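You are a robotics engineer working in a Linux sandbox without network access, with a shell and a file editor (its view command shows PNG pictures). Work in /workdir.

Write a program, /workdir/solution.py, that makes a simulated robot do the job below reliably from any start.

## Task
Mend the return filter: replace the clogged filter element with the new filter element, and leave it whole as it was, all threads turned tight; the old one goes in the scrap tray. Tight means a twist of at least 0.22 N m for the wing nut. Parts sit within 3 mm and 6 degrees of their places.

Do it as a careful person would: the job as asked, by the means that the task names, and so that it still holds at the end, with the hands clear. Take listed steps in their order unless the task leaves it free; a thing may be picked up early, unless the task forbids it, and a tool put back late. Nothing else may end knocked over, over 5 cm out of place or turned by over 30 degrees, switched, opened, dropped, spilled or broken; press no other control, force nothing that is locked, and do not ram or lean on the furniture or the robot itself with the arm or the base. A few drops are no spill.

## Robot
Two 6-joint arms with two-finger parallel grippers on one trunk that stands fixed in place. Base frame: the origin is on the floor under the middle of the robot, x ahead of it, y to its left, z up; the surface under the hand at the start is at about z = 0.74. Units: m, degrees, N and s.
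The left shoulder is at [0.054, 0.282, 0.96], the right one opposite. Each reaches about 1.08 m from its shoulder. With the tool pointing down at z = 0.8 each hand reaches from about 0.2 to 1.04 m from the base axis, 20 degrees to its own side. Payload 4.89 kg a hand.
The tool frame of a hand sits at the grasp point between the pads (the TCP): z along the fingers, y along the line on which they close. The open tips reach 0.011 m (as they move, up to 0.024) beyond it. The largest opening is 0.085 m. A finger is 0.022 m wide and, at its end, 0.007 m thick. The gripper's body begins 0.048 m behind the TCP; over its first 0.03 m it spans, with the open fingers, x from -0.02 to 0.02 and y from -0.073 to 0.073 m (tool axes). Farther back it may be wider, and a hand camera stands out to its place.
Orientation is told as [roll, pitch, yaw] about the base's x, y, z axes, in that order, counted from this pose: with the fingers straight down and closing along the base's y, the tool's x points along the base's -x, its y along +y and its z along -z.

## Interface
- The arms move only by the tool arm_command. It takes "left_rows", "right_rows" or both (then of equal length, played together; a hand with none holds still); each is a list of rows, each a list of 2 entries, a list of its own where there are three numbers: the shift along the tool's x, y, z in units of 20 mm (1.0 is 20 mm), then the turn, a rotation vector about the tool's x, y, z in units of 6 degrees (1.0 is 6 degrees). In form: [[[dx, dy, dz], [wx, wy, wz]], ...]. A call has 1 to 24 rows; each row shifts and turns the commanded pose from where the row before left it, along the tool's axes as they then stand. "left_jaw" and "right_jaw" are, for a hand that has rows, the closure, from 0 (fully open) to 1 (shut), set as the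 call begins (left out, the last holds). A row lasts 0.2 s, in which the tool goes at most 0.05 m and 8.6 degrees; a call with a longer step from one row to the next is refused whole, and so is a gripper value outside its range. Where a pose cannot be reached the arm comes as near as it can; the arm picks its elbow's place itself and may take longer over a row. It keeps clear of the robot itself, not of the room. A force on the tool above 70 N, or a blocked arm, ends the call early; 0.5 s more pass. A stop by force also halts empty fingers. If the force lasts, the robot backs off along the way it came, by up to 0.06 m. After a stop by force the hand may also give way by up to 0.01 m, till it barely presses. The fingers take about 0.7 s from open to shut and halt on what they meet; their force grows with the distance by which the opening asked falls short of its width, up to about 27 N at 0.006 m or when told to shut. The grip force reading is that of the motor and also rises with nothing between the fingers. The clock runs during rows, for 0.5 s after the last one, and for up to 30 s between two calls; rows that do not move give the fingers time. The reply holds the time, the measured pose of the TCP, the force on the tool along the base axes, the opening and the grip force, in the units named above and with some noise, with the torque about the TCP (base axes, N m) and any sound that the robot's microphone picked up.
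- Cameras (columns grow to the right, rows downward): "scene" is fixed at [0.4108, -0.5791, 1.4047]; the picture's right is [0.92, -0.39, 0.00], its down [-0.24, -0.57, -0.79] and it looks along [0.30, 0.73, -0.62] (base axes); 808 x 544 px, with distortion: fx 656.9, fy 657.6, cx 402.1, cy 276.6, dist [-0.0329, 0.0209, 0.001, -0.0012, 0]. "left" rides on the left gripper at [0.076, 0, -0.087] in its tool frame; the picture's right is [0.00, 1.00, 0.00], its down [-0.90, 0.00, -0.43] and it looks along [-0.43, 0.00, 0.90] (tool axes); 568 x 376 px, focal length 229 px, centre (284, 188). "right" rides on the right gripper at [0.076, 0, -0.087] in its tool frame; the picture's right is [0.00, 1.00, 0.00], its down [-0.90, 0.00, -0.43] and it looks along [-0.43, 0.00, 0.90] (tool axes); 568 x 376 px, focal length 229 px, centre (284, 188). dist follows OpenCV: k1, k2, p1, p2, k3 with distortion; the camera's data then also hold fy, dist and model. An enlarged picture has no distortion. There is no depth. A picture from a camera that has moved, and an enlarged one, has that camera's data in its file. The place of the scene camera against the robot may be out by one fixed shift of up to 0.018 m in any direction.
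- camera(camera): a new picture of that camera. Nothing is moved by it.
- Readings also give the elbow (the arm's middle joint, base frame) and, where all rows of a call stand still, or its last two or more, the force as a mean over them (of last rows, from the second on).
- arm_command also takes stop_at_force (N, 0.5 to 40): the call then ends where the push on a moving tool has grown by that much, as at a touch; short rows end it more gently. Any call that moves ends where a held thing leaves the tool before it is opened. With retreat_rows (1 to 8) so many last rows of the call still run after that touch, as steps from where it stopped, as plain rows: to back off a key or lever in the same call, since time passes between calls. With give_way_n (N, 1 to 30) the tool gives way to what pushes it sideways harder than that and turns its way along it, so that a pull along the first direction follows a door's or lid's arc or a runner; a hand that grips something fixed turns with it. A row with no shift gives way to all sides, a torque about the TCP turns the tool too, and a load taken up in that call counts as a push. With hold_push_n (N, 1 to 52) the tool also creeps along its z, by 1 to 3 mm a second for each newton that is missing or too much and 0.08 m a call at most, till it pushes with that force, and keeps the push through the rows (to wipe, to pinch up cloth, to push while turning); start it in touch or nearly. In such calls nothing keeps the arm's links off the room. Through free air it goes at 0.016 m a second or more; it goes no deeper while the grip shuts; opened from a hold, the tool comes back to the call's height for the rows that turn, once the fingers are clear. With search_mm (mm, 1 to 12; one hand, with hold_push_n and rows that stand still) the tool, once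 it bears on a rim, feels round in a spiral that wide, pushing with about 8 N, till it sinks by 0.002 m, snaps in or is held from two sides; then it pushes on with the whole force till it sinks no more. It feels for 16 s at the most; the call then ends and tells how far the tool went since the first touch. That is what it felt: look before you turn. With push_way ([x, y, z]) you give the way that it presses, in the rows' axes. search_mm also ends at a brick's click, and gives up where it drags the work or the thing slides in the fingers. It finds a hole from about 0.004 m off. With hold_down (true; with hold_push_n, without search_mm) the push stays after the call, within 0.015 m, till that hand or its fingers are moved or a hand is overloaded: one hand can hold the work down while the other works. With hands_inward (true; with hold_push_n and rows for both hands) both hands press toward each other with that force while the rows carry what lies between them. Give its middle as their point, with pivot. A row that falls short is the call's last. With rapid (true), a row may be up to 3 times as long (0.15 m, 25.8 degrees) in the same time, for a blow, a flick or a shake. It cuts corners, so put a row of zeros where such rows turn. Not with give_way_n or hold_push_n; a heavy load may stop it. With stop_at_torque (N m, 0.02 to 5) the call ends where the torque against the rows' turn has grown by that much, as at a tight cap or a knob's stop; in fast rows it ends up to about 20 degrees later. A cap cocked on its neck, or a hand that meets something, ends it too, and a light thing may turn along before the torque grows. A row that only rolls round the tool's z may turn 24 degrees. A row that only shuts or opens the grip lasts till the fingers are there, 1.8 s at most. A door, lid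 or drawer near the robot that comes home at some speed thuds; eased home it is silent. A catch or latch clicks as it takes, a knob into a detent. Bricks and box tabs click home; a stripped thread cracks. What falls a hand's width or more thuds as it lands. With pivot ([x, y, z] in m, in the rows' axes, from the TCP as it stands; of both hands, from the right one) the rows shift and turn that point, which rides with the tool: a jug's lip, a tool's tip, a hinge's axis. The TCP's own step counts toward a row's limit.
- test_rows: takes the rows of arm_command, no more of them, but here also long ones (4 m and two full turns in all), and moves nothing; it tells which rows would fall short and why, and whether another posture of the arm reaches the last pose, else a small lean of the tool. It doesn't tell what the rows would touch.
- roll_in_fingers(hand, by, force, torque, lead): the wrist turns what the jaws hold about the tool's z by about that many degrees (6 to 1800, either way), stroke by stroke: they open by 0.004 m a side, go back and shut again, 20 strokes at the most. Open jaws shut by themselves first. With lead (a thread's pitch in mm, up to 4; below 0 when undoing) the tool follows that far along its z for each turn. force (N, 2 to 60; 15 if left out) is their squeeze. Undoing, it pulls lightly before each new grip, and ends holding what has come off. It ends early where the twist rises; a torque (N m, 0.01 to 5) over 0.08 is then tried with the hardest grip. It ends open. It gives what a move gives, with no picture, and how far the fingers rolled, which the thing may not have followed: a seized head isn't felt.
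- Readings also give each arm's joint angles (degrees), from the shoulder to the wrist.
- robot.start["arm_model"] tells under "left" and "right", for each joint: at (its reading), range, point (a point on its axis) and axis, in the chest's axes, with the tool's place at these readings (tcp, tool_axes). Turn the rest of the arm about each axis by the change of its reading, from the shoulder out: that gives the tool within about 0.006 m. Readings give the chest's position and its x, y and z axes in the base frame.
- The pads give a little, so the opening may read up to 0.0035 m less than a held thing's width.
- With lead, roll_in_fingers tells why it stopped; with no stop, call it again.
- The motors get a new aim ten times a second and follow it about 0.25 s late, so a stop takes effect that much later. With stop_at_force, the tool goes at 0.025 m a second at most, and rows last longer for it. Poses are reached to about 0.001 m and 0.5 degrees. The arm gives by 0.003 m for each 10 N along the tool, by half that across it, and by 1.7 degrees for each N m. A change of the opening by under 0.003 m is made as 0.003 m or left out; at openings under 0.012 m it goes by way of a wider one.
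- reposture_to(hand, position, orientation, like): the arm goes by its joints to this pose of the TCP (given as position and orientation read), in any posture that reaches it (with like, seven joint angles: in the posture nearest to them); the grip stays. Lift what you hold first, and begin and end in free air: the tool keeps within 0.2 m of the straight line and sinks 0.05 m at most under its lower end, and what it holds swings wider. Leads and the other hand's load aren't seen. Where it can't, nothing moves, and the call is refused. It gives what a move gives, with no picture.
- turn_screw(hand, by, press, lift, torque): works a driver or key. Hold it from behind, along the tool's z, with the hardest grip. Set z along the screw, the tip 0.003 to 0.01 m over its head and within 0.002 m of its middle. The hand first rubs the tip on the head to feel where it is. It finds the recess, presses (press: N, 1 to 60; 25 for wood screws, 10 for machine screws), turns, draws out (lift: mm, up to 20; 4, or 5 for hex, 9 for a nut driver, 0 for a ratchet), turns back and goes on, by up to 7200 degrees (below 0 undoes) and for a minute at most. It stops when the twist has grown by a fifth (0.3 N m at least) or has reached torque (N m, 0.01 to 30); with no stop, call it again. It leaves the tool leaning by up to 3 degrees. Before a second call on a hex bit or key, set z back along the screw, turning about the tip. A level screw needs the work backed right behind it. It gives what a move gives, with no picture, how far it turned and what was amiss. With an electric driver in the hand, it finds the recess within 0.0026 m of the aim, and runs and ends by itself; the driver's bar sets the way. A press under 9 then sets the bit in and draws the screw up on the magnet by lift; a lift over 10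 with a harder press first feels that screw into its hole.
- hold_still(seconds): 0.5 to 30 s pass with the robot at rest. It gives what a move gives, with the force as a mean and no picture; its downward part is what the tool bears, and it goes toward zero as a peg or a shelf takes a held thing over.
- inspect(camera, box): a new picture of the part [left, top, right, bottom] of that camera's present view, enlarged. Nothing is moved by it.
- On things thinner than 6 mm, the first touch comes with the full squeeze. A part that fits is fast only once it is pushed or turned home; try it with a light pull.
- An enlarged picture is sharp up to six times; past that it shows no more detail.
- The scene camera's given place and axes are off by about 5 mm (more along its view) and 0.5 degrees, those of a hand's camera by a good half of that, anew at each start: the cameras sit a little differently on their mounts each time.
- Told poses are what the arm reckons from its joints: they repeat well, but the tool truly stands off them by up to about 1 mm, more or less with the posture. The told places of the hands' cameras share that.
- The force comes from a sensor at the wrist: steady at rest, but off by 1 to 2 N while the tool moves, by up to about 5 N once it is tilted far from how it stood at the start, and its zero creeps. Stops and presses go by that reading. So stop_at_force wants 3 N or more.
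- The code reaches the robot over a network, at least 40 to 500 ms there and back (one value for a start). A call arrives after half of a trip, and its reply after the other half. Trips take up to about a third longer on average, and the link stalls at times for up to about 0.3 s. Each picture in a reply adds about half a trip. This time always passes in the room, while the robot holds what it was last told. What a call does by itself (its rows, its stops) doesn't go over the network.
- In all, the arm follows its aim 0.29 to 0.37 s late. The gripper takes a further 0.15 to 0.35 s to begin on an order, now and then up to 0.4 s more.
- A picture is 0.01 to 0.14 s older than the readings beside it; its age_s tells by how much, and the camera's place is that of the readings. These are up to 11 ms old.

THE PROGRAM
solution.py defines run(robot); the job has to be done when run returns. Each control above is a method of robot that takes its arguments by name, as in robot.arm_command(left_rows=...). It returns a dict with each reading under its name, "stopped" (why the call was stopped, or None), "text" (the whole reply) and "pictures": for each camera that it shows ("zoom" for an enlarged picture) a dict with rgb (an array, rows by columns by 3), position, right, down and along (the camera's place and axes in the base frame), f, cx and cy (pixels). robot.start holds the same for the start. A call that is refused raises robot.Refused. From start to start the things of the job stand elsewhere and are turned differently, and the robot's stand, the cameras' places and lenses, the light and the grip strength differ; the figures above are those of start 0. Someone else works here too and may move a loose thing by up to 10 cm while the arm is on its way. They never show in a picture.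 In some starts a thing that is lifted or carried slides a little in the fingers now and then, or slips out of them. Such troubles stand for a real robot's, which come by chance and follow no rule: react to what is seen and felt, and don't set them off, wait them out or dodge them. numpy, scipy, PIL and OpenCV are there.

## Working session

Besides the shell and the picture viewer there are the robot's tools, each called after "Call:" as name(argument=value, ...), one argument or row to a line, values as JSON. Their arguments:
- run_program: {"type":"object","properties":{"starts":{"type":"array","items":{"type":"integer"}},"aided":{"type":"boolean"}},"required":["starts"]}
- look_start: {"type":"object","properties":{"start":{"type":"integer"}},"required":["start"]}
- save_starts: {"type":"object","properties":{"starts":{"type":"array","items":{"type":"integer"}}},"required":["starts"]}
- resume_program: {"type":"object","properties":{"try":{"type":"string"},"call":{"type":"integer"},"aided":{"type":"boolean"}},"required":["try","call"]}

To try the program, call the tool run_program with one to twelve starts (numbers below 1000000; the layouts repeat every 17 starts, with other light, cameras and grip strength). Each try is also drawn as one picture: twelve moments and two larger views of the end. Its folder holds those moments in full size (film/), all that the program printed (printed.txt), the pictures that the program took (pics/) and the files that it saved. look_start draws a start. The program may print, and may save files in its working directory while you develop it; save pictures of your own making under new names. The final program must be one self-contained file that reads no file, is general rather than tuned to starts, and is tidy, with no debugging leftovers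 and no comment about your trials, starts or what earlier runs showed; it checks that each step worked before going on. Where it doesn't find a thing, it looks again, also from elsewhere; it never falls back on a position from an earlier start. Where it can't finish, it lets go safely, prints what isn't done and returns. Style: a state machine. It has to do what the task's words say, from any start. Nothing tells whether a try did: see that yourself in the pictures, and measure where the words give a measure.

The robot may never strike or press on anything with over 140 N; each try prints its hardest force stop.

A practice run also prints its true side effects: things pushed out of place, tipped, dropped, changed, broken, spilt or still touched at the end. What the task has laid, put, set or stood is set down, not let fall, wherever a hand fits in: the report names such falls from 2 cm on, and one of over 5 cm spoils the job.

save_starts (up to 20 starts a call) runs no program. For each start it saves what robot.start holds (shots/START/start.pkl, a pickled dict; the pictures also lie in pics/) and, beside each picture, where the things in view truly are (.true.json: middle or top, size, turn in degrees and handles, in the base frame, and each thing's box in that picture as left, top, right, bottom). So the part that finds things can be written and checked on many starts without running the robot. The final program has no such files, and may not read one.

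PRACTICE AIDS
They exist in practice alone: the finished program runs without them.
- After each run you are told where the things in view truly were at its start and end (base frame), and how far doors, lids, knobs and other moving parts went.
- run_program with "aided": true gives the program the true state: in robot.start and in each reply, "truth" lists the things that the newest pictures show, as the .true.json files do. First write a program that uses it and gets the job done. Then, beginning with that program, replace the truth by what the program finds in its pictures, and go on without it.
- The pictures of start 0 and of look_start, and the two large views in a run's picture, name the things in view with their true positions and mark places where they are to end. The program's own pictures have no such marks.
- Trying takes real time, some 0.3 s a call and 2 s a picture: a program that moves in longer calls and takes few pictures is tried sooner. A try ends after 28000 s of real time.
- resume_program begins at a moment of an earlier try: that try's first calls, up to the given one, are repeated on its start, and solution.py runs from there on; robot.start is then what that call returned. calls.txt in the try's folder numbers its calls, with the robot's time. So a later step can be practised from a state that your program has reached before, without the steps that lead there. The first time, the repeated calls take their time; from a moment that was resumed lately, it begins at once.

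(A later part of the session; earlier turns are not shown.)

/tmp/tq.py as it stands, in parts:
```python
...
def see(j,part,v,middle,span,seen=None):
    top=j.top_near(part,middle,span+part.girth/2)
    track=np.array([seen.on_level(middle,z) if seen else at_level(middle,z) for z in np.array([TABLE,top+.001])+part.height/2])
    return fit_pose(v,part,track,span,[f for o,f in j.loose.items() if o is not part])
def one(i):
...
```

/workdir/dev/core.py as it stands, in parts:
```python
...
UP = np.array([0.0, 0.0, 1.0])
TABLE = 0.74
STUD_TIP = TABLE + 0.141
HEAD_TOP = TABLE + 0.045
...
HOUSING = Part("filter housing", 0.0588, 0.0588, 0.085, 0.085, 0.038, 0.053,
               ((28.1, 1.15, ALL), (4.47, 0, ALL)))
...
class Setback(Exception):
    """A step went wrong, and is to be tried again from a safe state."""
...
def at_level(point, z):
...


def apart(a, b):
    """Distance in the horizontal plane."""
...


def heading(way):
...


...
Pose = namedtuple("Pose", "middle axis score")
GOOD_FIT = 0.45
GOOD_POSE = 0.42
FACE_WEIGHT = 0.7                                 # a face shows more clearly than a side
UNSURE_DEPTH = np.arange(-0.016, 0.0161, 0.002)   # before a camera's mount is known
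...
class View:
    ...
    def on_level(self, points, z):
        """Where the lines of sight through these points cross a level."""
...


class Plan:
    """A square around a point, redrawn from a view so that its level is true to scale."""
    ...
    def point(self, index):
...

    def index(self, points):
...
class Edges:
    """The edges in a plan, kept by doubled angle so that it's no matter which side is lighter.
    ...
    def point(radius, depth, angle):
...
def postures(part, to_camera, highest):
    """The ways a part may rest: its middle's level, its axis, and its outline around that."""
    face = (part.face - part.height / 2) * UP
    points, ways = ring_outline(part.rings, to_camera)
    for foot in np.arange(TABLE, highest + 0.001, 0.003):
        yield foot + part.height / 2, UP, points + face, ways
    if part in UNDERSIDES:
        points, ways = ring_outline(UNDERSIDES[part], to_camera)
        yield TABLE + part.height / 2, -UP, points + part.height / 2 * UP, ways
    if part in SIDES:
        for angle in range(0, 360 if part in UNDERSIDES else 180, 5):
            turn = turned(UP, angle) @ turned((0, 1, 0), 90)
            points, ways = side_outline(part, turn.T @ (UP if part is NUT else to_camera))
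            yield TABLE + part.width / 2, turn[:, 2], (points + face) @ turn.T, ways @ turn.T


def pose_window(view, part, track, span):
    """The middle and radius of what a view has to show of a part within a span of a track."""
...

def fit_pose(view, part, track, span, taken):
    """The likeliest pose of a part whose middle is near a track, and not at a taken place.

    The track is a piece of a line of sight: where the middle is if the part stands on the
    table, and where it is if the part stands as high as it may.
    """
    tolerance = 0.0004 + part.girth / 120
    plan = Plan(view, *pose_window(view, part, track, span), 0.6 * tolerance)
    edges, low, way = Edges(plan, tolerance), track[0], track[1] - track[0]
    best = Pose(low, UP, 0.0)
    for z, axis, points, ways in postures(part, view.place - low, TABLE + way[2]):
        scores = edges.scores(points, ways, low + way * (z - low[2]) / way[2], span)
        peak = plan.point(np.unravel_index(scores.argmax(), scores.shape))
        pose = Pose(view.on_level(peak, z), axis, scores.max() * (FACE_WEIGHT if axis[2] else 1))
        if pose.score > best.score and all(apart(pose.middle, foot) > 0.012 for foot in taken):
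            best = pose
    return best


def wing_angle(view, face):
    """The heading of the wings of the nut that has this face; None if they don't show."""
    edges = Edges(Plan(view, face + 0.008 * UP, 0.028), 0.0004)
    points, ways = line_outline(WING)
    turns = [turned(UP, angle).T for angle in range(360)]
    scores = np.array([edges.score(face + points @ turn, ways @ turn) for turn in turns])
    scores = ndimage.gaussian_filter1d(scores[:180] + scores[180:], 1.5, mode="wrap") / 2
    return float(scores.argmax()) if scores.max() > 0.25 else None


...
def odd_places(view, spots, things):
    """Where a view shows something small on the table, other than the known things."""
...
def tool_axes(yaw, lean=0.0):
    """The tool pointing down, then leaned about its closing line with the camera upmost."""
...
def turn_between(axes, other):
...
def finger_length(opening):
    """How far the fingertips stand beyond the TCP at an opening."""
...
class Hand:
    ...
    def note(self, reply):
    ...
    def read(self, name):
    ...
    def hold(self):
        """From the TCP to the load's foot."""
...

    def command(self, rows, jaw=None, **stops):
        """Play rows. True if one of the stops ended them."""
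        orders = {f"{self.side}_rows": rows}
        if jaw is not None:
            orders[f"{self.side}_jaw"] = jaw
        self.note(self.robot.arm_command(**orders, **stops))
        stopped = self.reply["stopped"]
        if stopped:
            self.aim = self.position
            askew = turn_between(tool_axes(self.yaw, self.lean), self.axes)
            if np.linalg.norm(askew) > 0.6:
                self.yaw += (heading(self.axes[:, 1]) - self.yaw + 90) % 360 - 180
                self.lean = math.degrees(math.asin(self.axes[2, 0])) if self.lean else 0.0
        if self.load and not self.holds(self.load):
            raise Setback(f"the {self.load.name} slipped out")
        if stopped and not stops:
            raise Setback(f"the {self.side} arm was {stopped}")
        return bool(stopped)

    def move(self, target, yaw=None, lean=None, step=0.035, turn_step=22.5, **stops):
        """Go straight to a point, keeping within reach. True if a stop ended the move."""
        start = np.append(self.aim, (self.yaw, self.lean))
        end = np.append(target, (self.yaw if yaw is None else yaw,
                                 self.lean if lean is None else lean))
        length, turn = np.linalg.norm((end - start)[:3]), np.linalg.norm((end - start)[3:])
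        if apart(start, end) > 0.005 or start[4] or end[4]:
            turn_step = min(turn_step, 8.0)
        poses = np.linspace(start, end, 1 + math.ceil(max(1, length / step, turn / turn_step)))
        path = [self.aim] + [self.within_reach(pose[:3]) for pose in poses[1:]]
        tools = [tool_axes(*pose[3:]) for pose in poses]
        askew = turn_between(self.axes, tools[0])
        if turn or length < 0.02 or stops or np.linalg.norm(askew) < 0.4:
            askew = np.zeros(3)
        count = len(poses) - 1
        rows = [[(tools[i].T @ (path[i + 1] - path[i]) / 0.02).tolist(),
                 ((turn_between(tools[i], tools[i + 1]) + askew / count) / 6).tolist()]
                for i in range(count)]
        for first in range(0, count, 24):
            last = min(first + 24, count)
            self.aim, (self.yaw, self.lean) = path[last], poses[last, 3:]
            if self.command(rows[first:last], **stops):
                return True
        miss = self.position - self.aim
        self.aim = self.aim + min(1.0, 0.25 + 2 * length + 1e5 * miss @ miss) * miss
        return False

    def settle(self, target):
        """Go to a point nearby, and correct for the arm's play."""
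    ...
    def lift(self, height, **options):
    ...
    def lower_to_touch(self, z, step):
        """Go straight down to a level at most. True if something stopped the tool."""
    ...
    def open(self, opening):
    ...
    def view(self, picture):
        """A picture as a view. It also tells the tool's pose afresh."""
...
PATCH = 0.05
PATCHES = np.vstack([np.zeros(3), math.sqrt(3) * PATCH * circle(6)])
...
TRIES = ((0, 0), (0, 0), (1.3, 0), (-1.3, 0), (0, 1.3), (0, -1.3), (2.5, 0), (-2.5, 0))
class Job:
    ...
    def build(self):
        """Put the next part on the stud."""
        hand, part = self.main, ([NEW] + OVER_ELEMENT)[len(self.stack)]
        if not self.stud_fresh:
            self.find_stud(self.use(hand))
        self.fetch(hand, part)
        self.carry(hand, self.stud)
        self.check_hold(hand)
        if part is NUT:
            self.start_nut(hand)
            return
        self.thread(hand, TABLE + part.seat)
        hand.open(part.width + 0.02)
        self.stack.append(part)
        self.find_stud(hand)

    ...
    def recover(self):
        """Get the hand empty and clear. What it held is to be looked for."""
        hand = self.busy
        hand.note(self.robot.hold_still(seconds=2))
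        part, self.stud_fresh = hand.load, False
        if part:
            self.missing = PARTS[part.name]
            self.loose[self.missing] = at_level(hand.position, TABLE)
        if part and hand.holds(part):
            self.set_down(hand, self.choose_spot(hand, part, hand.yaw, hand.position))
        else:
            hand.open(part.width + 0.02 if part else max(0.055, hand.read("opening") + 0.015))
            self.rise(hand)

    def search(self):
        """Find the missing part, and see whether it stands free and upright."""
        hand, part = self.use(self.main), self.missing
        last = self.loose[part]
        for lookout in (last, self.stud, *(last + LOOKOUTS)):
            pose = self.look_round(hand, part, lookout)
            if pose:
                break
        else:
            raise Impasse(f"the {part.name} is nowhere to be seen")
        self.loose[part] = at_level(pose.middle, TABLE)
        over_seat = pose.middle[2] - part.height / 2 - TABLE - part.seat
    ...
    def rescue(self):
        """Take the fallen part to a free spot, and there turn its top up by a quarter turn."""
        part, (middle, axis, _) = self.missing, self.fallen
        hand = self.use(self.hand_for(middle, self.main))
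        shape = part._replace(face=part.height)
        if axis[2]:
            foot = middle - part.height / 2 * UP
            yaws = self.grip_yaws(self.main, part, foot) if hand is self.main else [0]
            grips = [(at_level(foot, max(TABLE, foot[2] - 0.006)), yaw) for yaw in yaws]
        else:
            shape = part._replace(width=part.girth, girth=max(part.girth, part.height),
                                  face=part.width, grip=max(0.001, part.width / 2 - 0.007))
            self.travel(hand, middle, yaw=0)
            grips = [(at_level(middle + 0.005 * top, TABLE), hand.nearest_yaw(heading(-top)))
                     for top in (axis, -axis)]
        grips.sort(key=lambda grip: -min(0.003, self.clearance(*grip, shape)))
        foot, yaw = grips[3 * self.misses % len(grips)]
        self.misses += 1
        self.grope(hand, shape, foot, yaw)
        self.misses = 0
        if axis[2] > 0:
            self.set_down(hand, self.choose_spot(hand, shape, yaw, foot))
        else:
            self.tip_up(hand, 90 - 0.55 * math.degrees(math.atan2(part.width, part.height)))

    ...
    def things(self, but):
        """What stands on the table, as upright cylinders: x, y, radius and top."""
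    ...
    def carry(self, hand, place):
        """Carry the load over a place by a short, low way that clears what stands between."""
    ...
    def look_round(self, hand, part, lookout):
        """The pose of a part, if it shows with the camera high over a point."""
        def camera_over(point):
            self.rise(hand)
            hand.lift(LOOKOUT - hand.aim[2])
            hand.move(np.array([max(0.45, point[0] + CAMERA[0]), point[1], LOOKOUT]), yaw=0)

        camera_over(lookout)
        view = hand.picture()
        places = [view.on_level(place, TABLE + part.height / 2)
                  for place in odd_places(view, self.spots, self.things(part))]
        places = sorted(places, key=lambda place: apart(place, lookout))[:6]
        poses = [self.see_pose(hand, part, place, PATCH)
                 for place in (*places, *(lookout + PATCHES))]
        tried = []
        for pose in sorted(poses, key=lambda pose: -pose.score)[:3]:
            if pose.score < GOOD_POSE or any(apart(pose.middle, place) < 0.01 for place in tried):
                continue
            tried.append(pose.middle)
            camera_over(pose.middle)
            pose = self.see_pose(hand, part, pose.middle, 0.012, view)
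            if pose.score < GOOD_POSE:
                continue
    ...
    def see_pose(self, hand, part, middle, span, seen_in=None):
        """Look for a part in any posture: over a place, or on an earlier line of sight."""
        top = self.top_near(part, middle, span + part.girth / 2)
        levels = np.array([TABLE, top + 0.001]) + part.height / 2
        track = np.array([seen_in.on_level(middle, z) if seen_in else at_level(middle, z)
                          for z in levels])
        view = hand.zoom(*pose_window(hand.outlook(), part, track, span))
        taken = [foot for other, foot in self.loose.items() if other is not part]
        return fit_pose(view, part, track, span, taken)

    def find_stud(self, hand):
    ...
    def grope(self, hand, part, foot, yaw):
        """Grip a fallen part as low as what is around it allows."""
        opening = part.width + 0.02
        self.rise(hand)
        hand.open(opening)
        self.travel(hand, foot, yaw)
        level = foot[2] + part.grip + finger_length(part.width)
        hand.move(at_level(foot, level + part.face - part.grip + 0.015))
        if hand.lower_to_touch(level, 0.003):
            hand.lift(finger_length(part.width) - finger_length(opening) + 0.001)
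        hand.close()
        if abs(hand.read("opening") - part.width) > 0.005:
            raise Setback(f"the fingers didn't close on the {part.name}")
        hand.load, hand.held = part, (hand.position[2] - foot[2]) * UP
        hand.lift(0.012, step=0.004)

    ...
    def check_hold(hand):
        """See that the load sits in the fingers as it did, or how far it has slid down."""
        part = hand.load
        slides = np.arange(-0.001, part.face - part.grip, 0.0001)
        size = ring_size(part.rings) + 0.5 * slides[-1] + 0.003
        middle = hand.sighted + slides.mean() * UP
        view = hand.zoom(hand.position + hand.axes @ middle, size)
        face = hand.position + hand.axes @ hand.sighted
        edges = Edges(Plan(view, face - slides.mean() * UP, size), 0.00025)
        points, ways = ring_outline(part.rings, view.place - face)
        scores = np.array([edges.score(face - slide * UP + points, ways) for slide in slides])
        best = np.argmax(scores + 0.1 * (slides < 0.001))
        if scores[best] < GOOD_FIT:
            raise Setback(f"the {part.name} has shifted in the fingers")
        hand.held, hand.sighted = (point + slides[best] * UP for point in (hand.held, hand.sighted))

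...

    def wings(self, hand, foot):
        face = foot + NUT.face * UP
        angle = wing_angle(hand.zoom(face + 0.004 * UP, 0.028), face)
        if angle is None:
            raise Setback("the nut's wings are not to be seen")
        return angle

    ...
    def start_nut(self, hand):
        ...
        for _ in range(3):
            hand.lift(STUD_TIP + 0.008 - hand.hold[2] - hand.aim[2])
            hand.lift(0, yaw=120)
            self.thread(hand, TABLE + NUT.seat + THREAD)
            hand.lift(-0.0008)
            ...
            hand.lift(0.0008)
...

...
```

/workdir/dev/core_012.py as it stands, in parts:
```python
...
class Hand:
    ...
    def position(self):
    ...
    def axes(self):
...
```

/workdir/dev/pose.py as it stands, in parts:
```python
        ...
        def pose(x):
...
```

```bash
cd /workdir && python3 - <<'E'
p='/workdir/dev/core.py'
s=open(p).read()
def rep(a,b):
    global s
    assert s.count(a)==1,(s.count(a),a)
    s=s.replace(a,b)
def between(a,b,new):
    global s
    i=s.index(a); j=s.index(b,i)
    s=s[:i]+new+s[j:]
rep('''            yield TABLE + part.width / 2, turn[:, 2], (points + face) @ turn.T, ways @ turn.T
''','''            axis = at_level(turn[:, 2], 0)
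            yield TABLE + part.width / 2, axis, (points + face) @ turn.T, ways @ turn.T
''')
between('def fit_pose(','def wing_angle(','''def fit_pose(view, part, track, span, taken):
    """The likeliest pose of a part whose middle is near a track.

    The track runs from where the middle is if the part stands on the table to where it is
    if the part stands as high as it may. Taken room is given as upright cylinders.
    """
    tolerance = 0.0004 + part.girth / 120
    plan = Plan(view, *pose_window(view, part, track, span), 0.6 * tolerance)
    edges, low, way = Edges(plan, tolerance), track[0], track[1] - track[0]
    best = Pose(low, UP, 0.0)
    for z, axis, points, ways in postures(part, view.place - low, TABLE + way[2]):
        scores = edges.scores(points, ways, low + way * (z - low[2]) / way[2], span)
        cells = np.argwhere(scores > best.score)
        middles = view.on_level(plan.point(cells), z)
        solid = taken[taken[:, 3] > z - part.height / 2]
        free = (apart(middles[:, None], solid) > solid[:, 2]).all(axis=1)
        scores = scores[tuple(cells.T)] * free * (FACE_WEIGHT if axis[2] else 1)
        if scores.max(initial=0) > best.score:
            best = Pose(middles[scores.argmax()], axis, scores.max())
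    return best


''')
rep('''GOOD_POSE = 0.42
''','''GOOD_POSE, SURE_POSE = 0.42, 0.62
''')
rep('''        if stopped:
            self.aim = self.position
            askew = turn_between(tool_axes(self.yaw, self.lean), self.axes)
            if np.linalg.norm(askew) > 0.6:
                self.yaw += (heading(self.axes[:, 1]) - self.yaw + 90) % 360 - 180
                self.lean = math.degrees(math.asin(self.axes[2, 0])) if self.lean else 0.0
''','''        if stopped:
            self.aim_here()
''')
rep('''    def command(self, rows''','''    def aim_here(self):
        """Take the measured pose for the aim, as the arm does after a stop."""
        self.aim = self.position
        if np.linalg.norm(turn_between(tool_axes(self.yaw, self.lean), self.axes)) > 0.6:
            self.yaw += (heading(self.axes[:, 1]) - self.yaw + 90) % 360 - 180
            self.lean = math.degrees(math.asin(self.axes[2, 0])) if self.lean else 0.0

    def command(self, rows''')
rep("if apart(start, end) > 0.005 or start[4] or end[4]:","if length > 0.005 or start[4] or end[4]:")
rep('''        hand.note(self.robot.hold_still(seconds=2))
''','''        hand.note(self.robot.hold_still(seconds=2))
        hand.aim_here()
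''')
rep('''            grips = [(at_level(foot, max(TABLE, foot[2] - 0.006)), yaw) for yaw in yaws]
''','''            grips = [(foot, yaw) for yaw in yaws]
''')
rep('''        level = foot[2] + part.grip + finger_length(part.width)
        hand.move(at_level(foot, level + part.face - part.grip + 0.015))
        if hand.lower_to_touch(level, 0.003):
            hand.lift(finger_length(part.width) - finger_length(opening) + 0.001)
''','''        fingers = finger_length(part.width)
        hand.move(foot + (part.face + fingers + 0.01) * UP)
        if hand.lower_to_touch(max(TABLE, foot[2] - 0.006) + part.grip + fingers, 0.003):
            hand.lift(fingers - finger_length(opening) + 0.001)
''')
rep('''part, (hand.position[2] - foot[2]) * UP''','''part, max(fingers, hand.position[2] - foot[2]) * UP''')
rep('''        places = [view.on_level(place, TABLE + part.height / 2)
                  for place in odd_places(view, self.spots, self.things(part))]
        places = sorted(places, key=lambda place: apart(place, lookout))[:6]
        poses = [self.see_pose(hand, part, place, PATCH)
                 for place in (*places, *(lookout + PATCHES))]
''','''        places = sorted(odd_places(view, self.spots, self.things(part)),
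                        key=lambda place: apart(place, lookout))
        poses = [self.see_pose(hand, part, view.on_level(place, TABLE + part.height / 2), PATCH)
                 for place in places[:6]]
        if all(pose.score < SURE_POSE for pose in poses):
            poses += [self.see_pose(hand, part, place, PATCH) for place in lookout + PATCHES]
''')
rep('''        taken = [foot for other, foot in self.loose.items() if other is not part]
        return fit_pose(view, part, track, span, taken)
''','''        taken = [(*foot[:2], other.width / 2, math.inf)
                 for other, foot in self.loose.items() if other is not part]
        taken.append((*self.stud[:2], 0.044, HEAD_TOP - 0.012))
        return fit_pose(view, part, track, span, np.array(taken))
''')
between('''        part = hand.load
        end = seat''','''    def wings(''','''        part, self.stud_fresh = hand.load, False
        for x, y in TRIES:
            self.check_hold(hand)
            end = seat - hand.hold[2]
            bore = STUD_TIP - hand.hold[2] - (part.face - 0.003 if part is HOUSING else 0)
            if part is HOUSING and hand.position[2] > bore + 0.02:
                hand.settle(at_level(self.stud - hand.hold, hand.position[2]))
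                if hand.lower_to_touch(bore + 0.005, 0.003):
                    raise Setback("the housing doesn't go over the element")
            aside = hand.axes @ (x, y, 0) / 1000
            hand.settle(at_level(self.stud - hand.hold + aside, bore + 0.005))
            for level, step in ((bore - 0.007, 0.0015), (end + 0.008, 0.003),
                                (end - 0.004, 0.0015)):
                if level < hand.position[2] and hand.lower_to_touch(level, step):
                    break
            if abs(hand.position[2] - end) < 0.0025:
                return
            hand.lift(bore + 0.005 - hand.aim[2], step=0.01)
        raise Setback(f"the {part.name} doesn't go down on the stud")

''')
rep('''        self.carry(hand, self.stud)
        self.check_hold(hand)
''','''        self.carry(hand, self.stud)
''')
rep('''            hand.lift(STUD_TIP + 0.008 - hand.hold[2] - hand.aim[2])
''','''            hand.lift(STUD_TIP + 0.014 - hand.hold[2] - hand.aim[2])
''')
open(p,'w').write(s)
E
grep -n "def check_hold" -A18 dev/core.py; grep -n "def start_nut" -A18 dev/core.py
```

```text
1196:    def check_hold(hand):
1197-        """See that the load sits in the fingers as it did, or how far it has slid down."""
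1198-        part = hand.load
1199-        slides = np.arange(-0.001, part.face - part.grip, 0.0001)
1200-        size = ring_size(part.rings) + 0.5 * slides[-1] + 0.003
1201-        middle = hand.sighted + slides.mean() * UP
1202-        view = hand.zoom(hand.position + hand.axes @ middle, size)
1203-        face = hand.position + hand.axes @ hand.sighted
1204-        edges = Edges(Plan(view, face - slides.mean() * UP, size), 0.00025)
1205-        points, ways = ring_outline(part.rings, view.place - face)
1206-        scores = np.array([edges.score(face - slide * UP + points, ways) for slide in slides])
1207-        best = np.argmax(scores + 0.1 * (slides < 0.001))
1208-        if scores[best] < GOOD_FIT:
1209-            raise Setback(f"the {part.name} has shifted in the fingers")
1210-        hand.held, hand.sighted = (point + slides[best] * UP for point in (hand.held, hand.sighted))
1211-
1212-    def choose_spot(self, hand, part, yaw, near, taker=None, extra_cost=0.0):
1213-        """A free spot for a part, near a point and well within the reach of who needs it."""
1214-        cost = apart(self.spots, near) + extra_cost
1345:    def start_nut(self, hand):
1346-        """Set the nut on the stud's tip and turn it until the thread holds it."""
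1347-        for _ in range(3):
1348-            hand.lift(STUD_TIP + 0.014 - hand.hold[2] - hand.aim[2])
1349-            hand.lift(0, yaw=120)
1350-            self.thread(hand, TABLE + NUT.seat + THREAD)
1351-            hand.lift(-0.0008)
1352-            self.turn_nut(hand, hand.position + hand.hold, -120)
1353-            hand.lift(0.0008)
1354-            if self.nut_on_thread(hand):
1355-                hand.open(NUT.girth + 0.013)
1356-                self.stack.append(NUT)
1357-                return
1358-        raise Setback("the wing nut doesn't take the thread")
1359-
1360-    @staticmethod
1361-    def pull_tight(hand, idle):
1362-        """Turn the gripped nut on in small steps. True once it bears the wanted twist at rest."""
1363-        last = max(-140.0, hand.yaw - 90)
```

```bash
cd /workdir && sed -i 's|\[f for o,f in j.loose.items() if o is not part\])|np.array([(*f[:2],o.width/2,9) for o,f in j.loose.items() if o is not part]+[(*j.stud[:2],.044,HEAD_TOP-.012)]))|' /tmp/tq.py && python3 /tmp/tq.py | grep -v "tilt   0.*e=\[ *-\?[012] *-\?[012] *-\?[0-6]\] az=1" | grep -v "tilt 180.*az=1"; cat dev/core.py dev/harness.py dev/drop.py > solution.py && python3 -c "import solution"
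```

```text
121 ss disc  tilt  11 z0.748 d0.089 0.1s 0.65 0.63 e=[-2 -2  5] az=1 
 91 ss disc  tilt  16 z0.750 d0.158 0.1s 0.67 0.62 e=[-1 -1  0] az=1 
 56 ss disc  tilt  27 z0.753 d0.143 0.1s 0.62 0.61 e=[-1 -1  6] az=1 
108 ss disc  tilt  93 z0.759 d0.774 0.0s 0.08 0.07 e=[  8  -8 -15] az=1 free
 33 element  tilt  90 z0.762 d0.112 0.7s 0.76 0.82 e=[1 1 0] az=0 dh=-2 free
 47 element  tilt  90 z0.762 d0.158 0.7s 1.06 1.02 e=[ 0 -1  0] az=0 dh=-2 free
 68 element  tilt  90 z0.762 d0.123 0.7s 0.83 0.86 e=[1 1 0] az=0 dh=-1 free
 92 element  tilt  90 z0.762 d0.103 0.8s 0.76 0.77 e=[1 0 0] az=0 dh=-2 
110 element  tilt  90 z0.762 d0.138 0.7s 0.81 0.86 e=[ 1 -1  0] az=0 dh=0 free
122 element  tilt  90 z0.762 d0.116 0.7s 0.74 0.76 e=[ 0 -1  0] az=0 dh=-2 free
  4  spring  tilt   0 z0.761 d0.051 0.5s 0.28 0.29 e=[  7   9 -12] az=0 dh=58 
 63  spring  tilt  90 z0.749 d0.087 0.4s 0.55 0.58 e=[0 1 0] az=0 dh=5 
 87  spring  tilt  90 z0.749 d0.102 0.3s 0.53 0.57 e=[-2  0  0] az=0 dh=-1 free
 99  spring  tilt  90 z0.749 d0.076 0.5s 0.65 0.70 e=[0 0 0] az=0 dh=2 
117  spring  tilt  90 z0.749 d0.320 0.3s 0.64 0.57 e=[-2 -2  0] az=0 dh=9 free
 37 housing  tilt  15 z0.841 d0.008 6.6s 0.24 0.25 e=[ -5   4 -25] az=1 
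  3 housing  tilt  90 z0.770 d0.190 2.1s 0.72 0.73 e=[ 1  0 -1] az=0 dh=-2 free
 15 housing  tilt  90 z0.769 d0.320 2.2s 0.98 1.02 e=[0 1 0] az=0 dh=0 free
 41 housing  tilt  90 z0.769 d0.326 2.2s 0.79 0.87 e=[-1  0  0] az=0 dh=-1 free
 52 housing  tilt  90 z0.770 d0.223 2.1s 1.03 1.04 e=[ 0 -1 -1] az=0 dh=0 free
 73 housing  tilt  90 z0.770 d0.146 2.2s 0.84 0.84 e=[ 0 -1 -1] az=0 dh=0 free
 85 housing  tilt  90 z0.770 d0.149 2.1s 0.72 0.75 e=[ 1  0 -1] az=0 dh=2 free
115 housing  tilt  90 z0.770 d0.258 2.1s 0.88 0.88 e=[ 1 -1 -1] az=0 dh=0 free
103 housing  tilt 121 z0.787 d0.078 2.7s 0.27 0.25 e=[ -8  -3 -18] az=0 dh=4 
 26 housing  tilt 180 z0.782 d0.276 2.2s 0.66 0.72 e=[0 0 0] az=-1 free
 62 housing  tilt 180 z0.782 d0.201 2.1s 0.64 0.71 e=[0 1 0] az=-1 free
 97 housing  tilt 180 z0.782 d0.131 2.2s 0.73 0.72 e=[ 0 -1  0] az=-1 free
 18 et ring  tilt  14 z0.755 d0.079 0.2s 0.78 0.63 e=[ 3 -1 -8] az=1 
 65 et ring  tilt 165 z0.748 d0.072 0.2s 0.73 0.73 e=[-1  0  5] az=1 
 77 et ring  tilt 166 z0.748 d0.260 0.0s 0.77 0.76 e=[ 0 -1 -1] az=1 
 25  collar  tilt  22 z0.748 d0.082 0.1s 0.59 0.58 e=[ 2 -1 -5] az=1 
 40  collar  tilt 158 z0.747 d0.065 0.2s 0.66 0.63 e=[-2  0  5] az=1 
111 ing nut  tilt   0 z0.749 d0.088 1.0s 0.71 0.69 e=[ 0 -3  0] az=1 
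  1 ing nut  tilt  90 z0.749 d0.083 1.0s 0.80 0.75 e=[ 0  2 -1] az=0 dh=6 
 11 ing nut  tilt  90 z0.749 d0.116 0.9s 0.84 0.65 e=[-1  0 -1] az=0 dh=4 free
 24 ing nut  tilt  90 z0.749 d0.165 0.9s 0.75 0.59 e=[ 0  0 -1] az=0 dh=-2 free
 38 ing nut  tilt  90 z0.749 d0.085 1.2s 0.78 0.75 e=[ 2 -1 -1] az=0 dh=1 
 70 ing nut  tilt  90 z0.749 d0.103 1.0s 0.81 0.57 e=[ 1 -1 -1] az=0 dh=-2 
 82 ing nut  tilt  90 z0.749 d0.159 0.9s 0.93 0.71 e=[ 0  1 -1] az=0 dh=0 free
 59 ing nut  tilt 114 z0.762 d0.149 1.0s 0.29 0.22 e=[ 10  -8 -14] az=0 dh=-38 
 49 ing nut  tilt 180 z0.749 d0.117 0.9s 0.70 0.68 e=[ 0 -1  0] az=-1 free
```

Call:
run_program(
  starts=[0,2,7,8,10,16],
  aided=true,
)

```text
start 0: the program ran to its end; ended at 874 s after 570 calls; force stops 3, the hardest at 70 N; side effects: filter spring on the floor; picture: runs/017_start0/film.png
truly, at the start (base frame, m): new filter element middle [0.828, 0.149, 0.762], turned 99.0 degrees; filter housing middle [0.685, 0.04, 0.82], turned -90.0 degrees; sealing collar middle [0.685, 0.04, 0.866], turned -90.0 degrees; wing nut middle [0.685, 0.04, 0.879], turned -90.0 degrees; filter scrap top [0.725, -0.185, 0.744], turned -90.0 degrees; scrap tray middle [0.725, -0.185, 0.757], turned -90.0 degrees; filter head middle [0.685, 0.04, 0.814], turned -90.0 degrees
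truly, at the end (base frame, m): new filter element middle [0.828, 0.149, 0.762], turned 99.0 degrees; bypass disc middle [0.686, 0.04, 0.833], turned -93.0 degrees; magnet ring middle [0.686, 0.04, 0.841], turned -93.0 degrees; filter housing middle [0.62, 0.16, 0.783], turned -90.0 degrees; sealing collar middle [0.56, 0.04, 0.743], turned -90.0 degrees; wing nut middle [0.63, -0.079, 0.749], turned -90.0 degrees; clogged filter element middle [0.685, 0.041, 0.807], turned -94.0 degrees; filter scrap top [0.725, -0.185, 0.744], turned -90.0 degrees; scrap tray middle [0.725, -0.185, 0.757], turned -90.0 degrees
STRIP: the element spring slipped out
RESCUE: the fingers didn't close on the element spring
RESCUE: row 1 steps farther than a row can; nothing moved
RESCUE: the fingers didn't close on the element spring
RESCUE: the fingers didn't close on the element spring
RESCUE: the fingers didn't close on the element spring
RESCUE: the left arm was stopped in row 4 (left hand): the force on the tool passed its limit at 70 N (the readings are from after the stop); the commanded pose is now the measured one
RESCUE: the left arm was stopped in row 4 (left hand): the force on the tool passed its limit at 70 N (the readings are from after the stop); the commanded pose is now the measured one
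RESCUE: the fingers didn't close on the element spring
RESCUE: the fingers didn't close on the element spring
RESCUE: the left arm was stopped in row 4 (left hand): the force on the tool passed its limit at 70 N (the readings are from after the stop); the commanded pose is now the measured one
RECOVER: too much has gone wrong
Not done: the clogged filter element isn't in the scrap tray.
Not done: the new filter element isn't in its place.
Not done: the element spring isn't in its place.
Not done: the filter housing isn't in its place.
Not done: the sealing collar isn't in its place.
Not done: the wing nut isn't in its place.
Not done: the wing nut hasn't been tightened.

start 2: the program ran to its end; ended at 1114 s after 725 calls; force stops 0; side effects: clogged filter element was let fall 2 cm into its place; picture: runs/017_start2/film.png
truly, at the start (base frame, m): new filter element middle [0.833, 0.162, 0.762], turned -88.0 degrees; filter housing middle [0.835, 0.04, 0.82], turned -90.0 degrees; sealing collar middle [0.835, 0.04, 0.866], turned -90.0 degrees; wing nut middle [0.835, 0.04, 0.879], turned -90.0 degrees; filter scrap top [0.875, -0.185, 0.744], turned -90.0 degrees
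truly, at the end (base frame, m): new filter element middle [0.833, 0.162, 0.762], turned -88.0 degrees; bypass disc middle [0.67, -0.09, 0.744], turned -90.0 degrees; magnet ring middle [0.651, 0.089, 0.744], turned -90.0 degrees; element spring middle [0.67, -0.009, 0.746], turned -89.0 degrees; filter housing middle [0.72, 0.119, 0.783], turned -90.0 degrees; sealing collar middle [0.71, 0.04, 0.743], turned -90.0 degrees; wing nut middle [0.723, -0.049, 0.749], turned 127.0 degrees; clogged filter element middle [0.664, -0.039, 0.768], turned -40.0 degrees; filter scrap top [0.875, -0.185, 0.744], turned -90.0 degrees
SCRAP: the clogged filter element slipped out
SCRAP: the clogged filter element slipped out
SCRAP: the clogged filter element is no longer where it was
SCRAP: the clogged filter element is no longer where it was
SCRAP: the clogged filter element is no longer where it was
SCRAP: the clogged filter element is no longer where it was
SCRAP: the clogged filter element is no longer where it was
SCRAP: the clogged filter element is no longer where it was
SCRAP: the clogged filter element is no longer where it was
SCRAP: the clogged filter element is no longer where it was
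SCRAP: the clogged filter element is no longer where it was
SCRAP: the clogged filter element is no longer where it was
SCRAP: the clogged filter element is no longer where it was
SCRAP: the clogged filter element is no longer where it was
SCRAP: the clogged filter element is no longer where it was
SCRAP: the clogged filter element is no longer where it was
SCRAP: the clogged filter element is no longer where it was
SCRAP: the clogged filter element is no longer where it was
SCRAP: the clogged filter element is no longer where it was
RECOVER: too much has gone wrong
Not done: the clogged filter element isn't in the scrap tray.
Not done: the new filter element isn't in its place.
Not done: the bypass disc isn't in its place.
Not done: the magnet ring isn't in its place.
Not done: the element spring isn't in its place.
Not done: the filter housing isn't in its place.
Not done: the sealing collar isn't in its place.
Not done: the wing nut isn't in its place.
Not done: the wing nut hasn't been tightened.

start 7: the program ran to its end; ended at 950 s after 502 calls; force stops 0; side effects: filter old was dropped, not set down; picture: runs/017_start7/film.png
truly, at the start (base frame, m): new filter element middle [0.864, 0.283, 0.762], turned 127.0 degrees; filter housing middle [0.785, 0.14, 0.82], turned -90.0 degrees; sealing collar middle [0.785, 0.14, 0.866], turned -90.0 degrees; wing nut middle [0.785, 0.14, 0.879], turned -90.0 degrees; filter scrap top [0.825, -0.085, 0.744], turned -90.0 degrees
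truly, at the end (base frame, m): new filter element middle [0.864, 0.283, 0.762], turned 127.0 degrees; bypass disc middle [0.61, 0.1, 0.744], turned -90.0 degrees; magnet ring middle [0.65, 0.23, 0.744], turned -90.0 degrees; element spring middle [0.67, 0.07, 0.746], turned -90.0 degrees; filter housing middle [0.721, 0.26, 0.783], turned -90.0 degrees; sealing collar middle [0.66, 0.14, 0.743], turned -90.0 degrees; wing nut middle [0.723, 0.01, 0.749], turned 72.0 degrees; clogged filter element middle [0.973, 0.024, 0.762], turned -2.0 degrees; filter scrap top [0.825, -0.085, 0.744], turned -90.0 degrees
UNDO: the wing nut slipped out
SCRAP: the clogged filter element slipped out
RESCUE: the fingers didn't close on the clogged filter element
RESCUE: the fingers didn't close on the clogged filter element
RESCUE: the fingers didn't close on the clogged filter element
RESCUE: the fingers didn't close on the clogged filter element
RESCUE: the fingers didn't close on the clogged filter element
RESCUE: the fingers didn't close on the clogged filter element
RESCUE: the fingers didn't close on the clogged filter element
RESCUE: the fingers didn't close on the clogged filter element
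RESCUE: the fingers didn't close on the clogged filter element
RECOVER: too much has gone wrong
Not done: the clogged filter element isn't in the scrap tray.
Not done: the new filter element isn't in its place.
Not done: the bypass disc isn't in its place.
Not done: the magnet ring isn't in its place.
Not done: the element spring isn't in its place.
Not done: the filter housing isn't in its place.
Not done: the sealing collar isn't in its place.
Not done: the wing nut isn't in its place.
Not done: the wing nut hasn't been tightened.

start 8: the program ran to its end; ended at 892 s after 666 calls; force stops 0; side effects: none; picture: runs/017_start8/film.png
truly, at the start (base frame, m): new filter element middle [0.868, 0.234, 0.762], turned 154.0 degrees; filter housing middle [0.835, 0.04, 0.82], turned -90.0 degrees; sealing collar middle [0.835, 0.04, 0.866], turned -90.0 degrees; wing nut middle [0.835, 0.04, 0.879], turned -90.0 degrees; filter scrap top [0.875, -0.185, 0.744], turned -90.0 degrees
truly, at the end (base frame, m): new filter element middle [0.835, 0.039, 0.807], turned 151.0 degrees; bypass disc middle [0.835, 0.04, 0.833], turned -90.0 degrees; magnet ring middle [0.835, 0.04, 0.841], turned -90.0 degrees; element spring middle [0.835, 0.039, 0.851], turned -92.0 degrees; filter housing middle [0.835, 0.04, 0.82], turned -90.0 degrees; sealing collar middle [0.835, 0.04, 0.866], turned -94.0 degrees; wing nut middle [0.835, 0.04, 0.879], turned -43.0 degrees; clogged filter element middle [0.871, -0.183, 0.766], turned -107.0 degrees; filter scrap top [0.875, -0.185, 0.744], turned -90.0 degrees
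UNDO: the wing nut slipped out
SCRAP: the clogged filter element slipped out
BUILD: the new filter element slipped out
BUILD: the filter housing is no longer where it was
The filter is mended, and the clogged element is in the scrap tray.

start 10: the program ran to its end; ended at 994 s after 662 calls; force stops 0; side effects: none; picture: runs/017_start10/film.png
truly, at the start (base frame, m): new filter element middle [0.803, 0.201, 0.762], turned -127.0 degrees; filter housing middle [0.735, -0.06, 0.82], turned -90.0 degrees; sealing collar middle [0.735, -0.06, 0.866], turned -90.0 degrees; wing nut middle [0.735, -0.06, 0.879], turned -90.0 degrees; filter scrap top [0.775, -0.285, 0.744], turned -90.0 degrees; scrap tray middle [0.775, -0.285, 0.757], turned -90.0 degrees; filter head middle [0.735, -0.06, 0.814], turned -90.0 degrees
truly, at the end (base frame, m): new filter element middle [0.735, -0.06, 0.807], turned -128.0 degrees; filter housing middle [0.735, -0.06, 0.82], turned -90.0 degrees; sealing collar middle [0.735, -0.06, 0.866], turned -90.0 degrees; wing nut middle [0.735, -0.06, 0.879], turned -93.0 degrees; clogged filter element middle [0.774, -0.285, 0.766], turned -89.0 degrees; filter scrap top [0.775, -0.285, 0.744], turned -90.0 degrees; scrap tray middle [0.775, -0.285, 0.757], turned -90.0 degrees
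STRIP: the filter housing slipped out
STRIP: the magnet ring slipped out
RESCUE: the fingers didn't close on the magnet ring
RESCUE: the fingers didn't close on the magnet ring
RESCUE: the fingers didn't close on the magnet ring
SCRAP: the clogged filter element slipped out
The filter is mended, and the clogged element is in the scrap tray.

start 16: the program ran to its end; ended at 1038 s after 644 calls; force stops 0; side effects: none; picture: runs/017_start16/film.png
truly, at the start (base frame, m): new filter element middle [0.732, 0.038, 0.762], turned -16.0 degrees; filter housing middle [0.835, -0.06, 0.82], turned -90.0 degrees; sealing collar middle [0.835, -0.06, 0.866], turned -90.0 degrees; wing nut middle [0.835, -0.06, 0.879], turned -90.0 degrees; filter scrap top [0.875, -0.285, 0.744], turned -90.0 degrees; filter head middle [0.835, -0.06, 0.814], turned -90.0 degrees
truly, at the end (base frame, m): new filter element middle [0.835, -0.06, 0.807], turned -17.0 degrees; filter housing middle [0.835, -0.06, 0.82], turned -90.0 degrees; sealing collar middle [0.835, -0.06, 0.866], turned -90.0 degrees; wing nut middle [0.835, -0.06, 0.879], turned 82.0 degrees; clogged filter element middle [0.876, -0.285, 0.766], turned -90.0 degrees; filter scrap top [0.875, -0.285, 0.744], turned -90.0 degrees
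STRIP: the filter housing slipped out
STRIP: the element spring slipped out
STRIP: the bypass disc slipped out
The filter is mended, and the clogged element is in the scrap tray.
```

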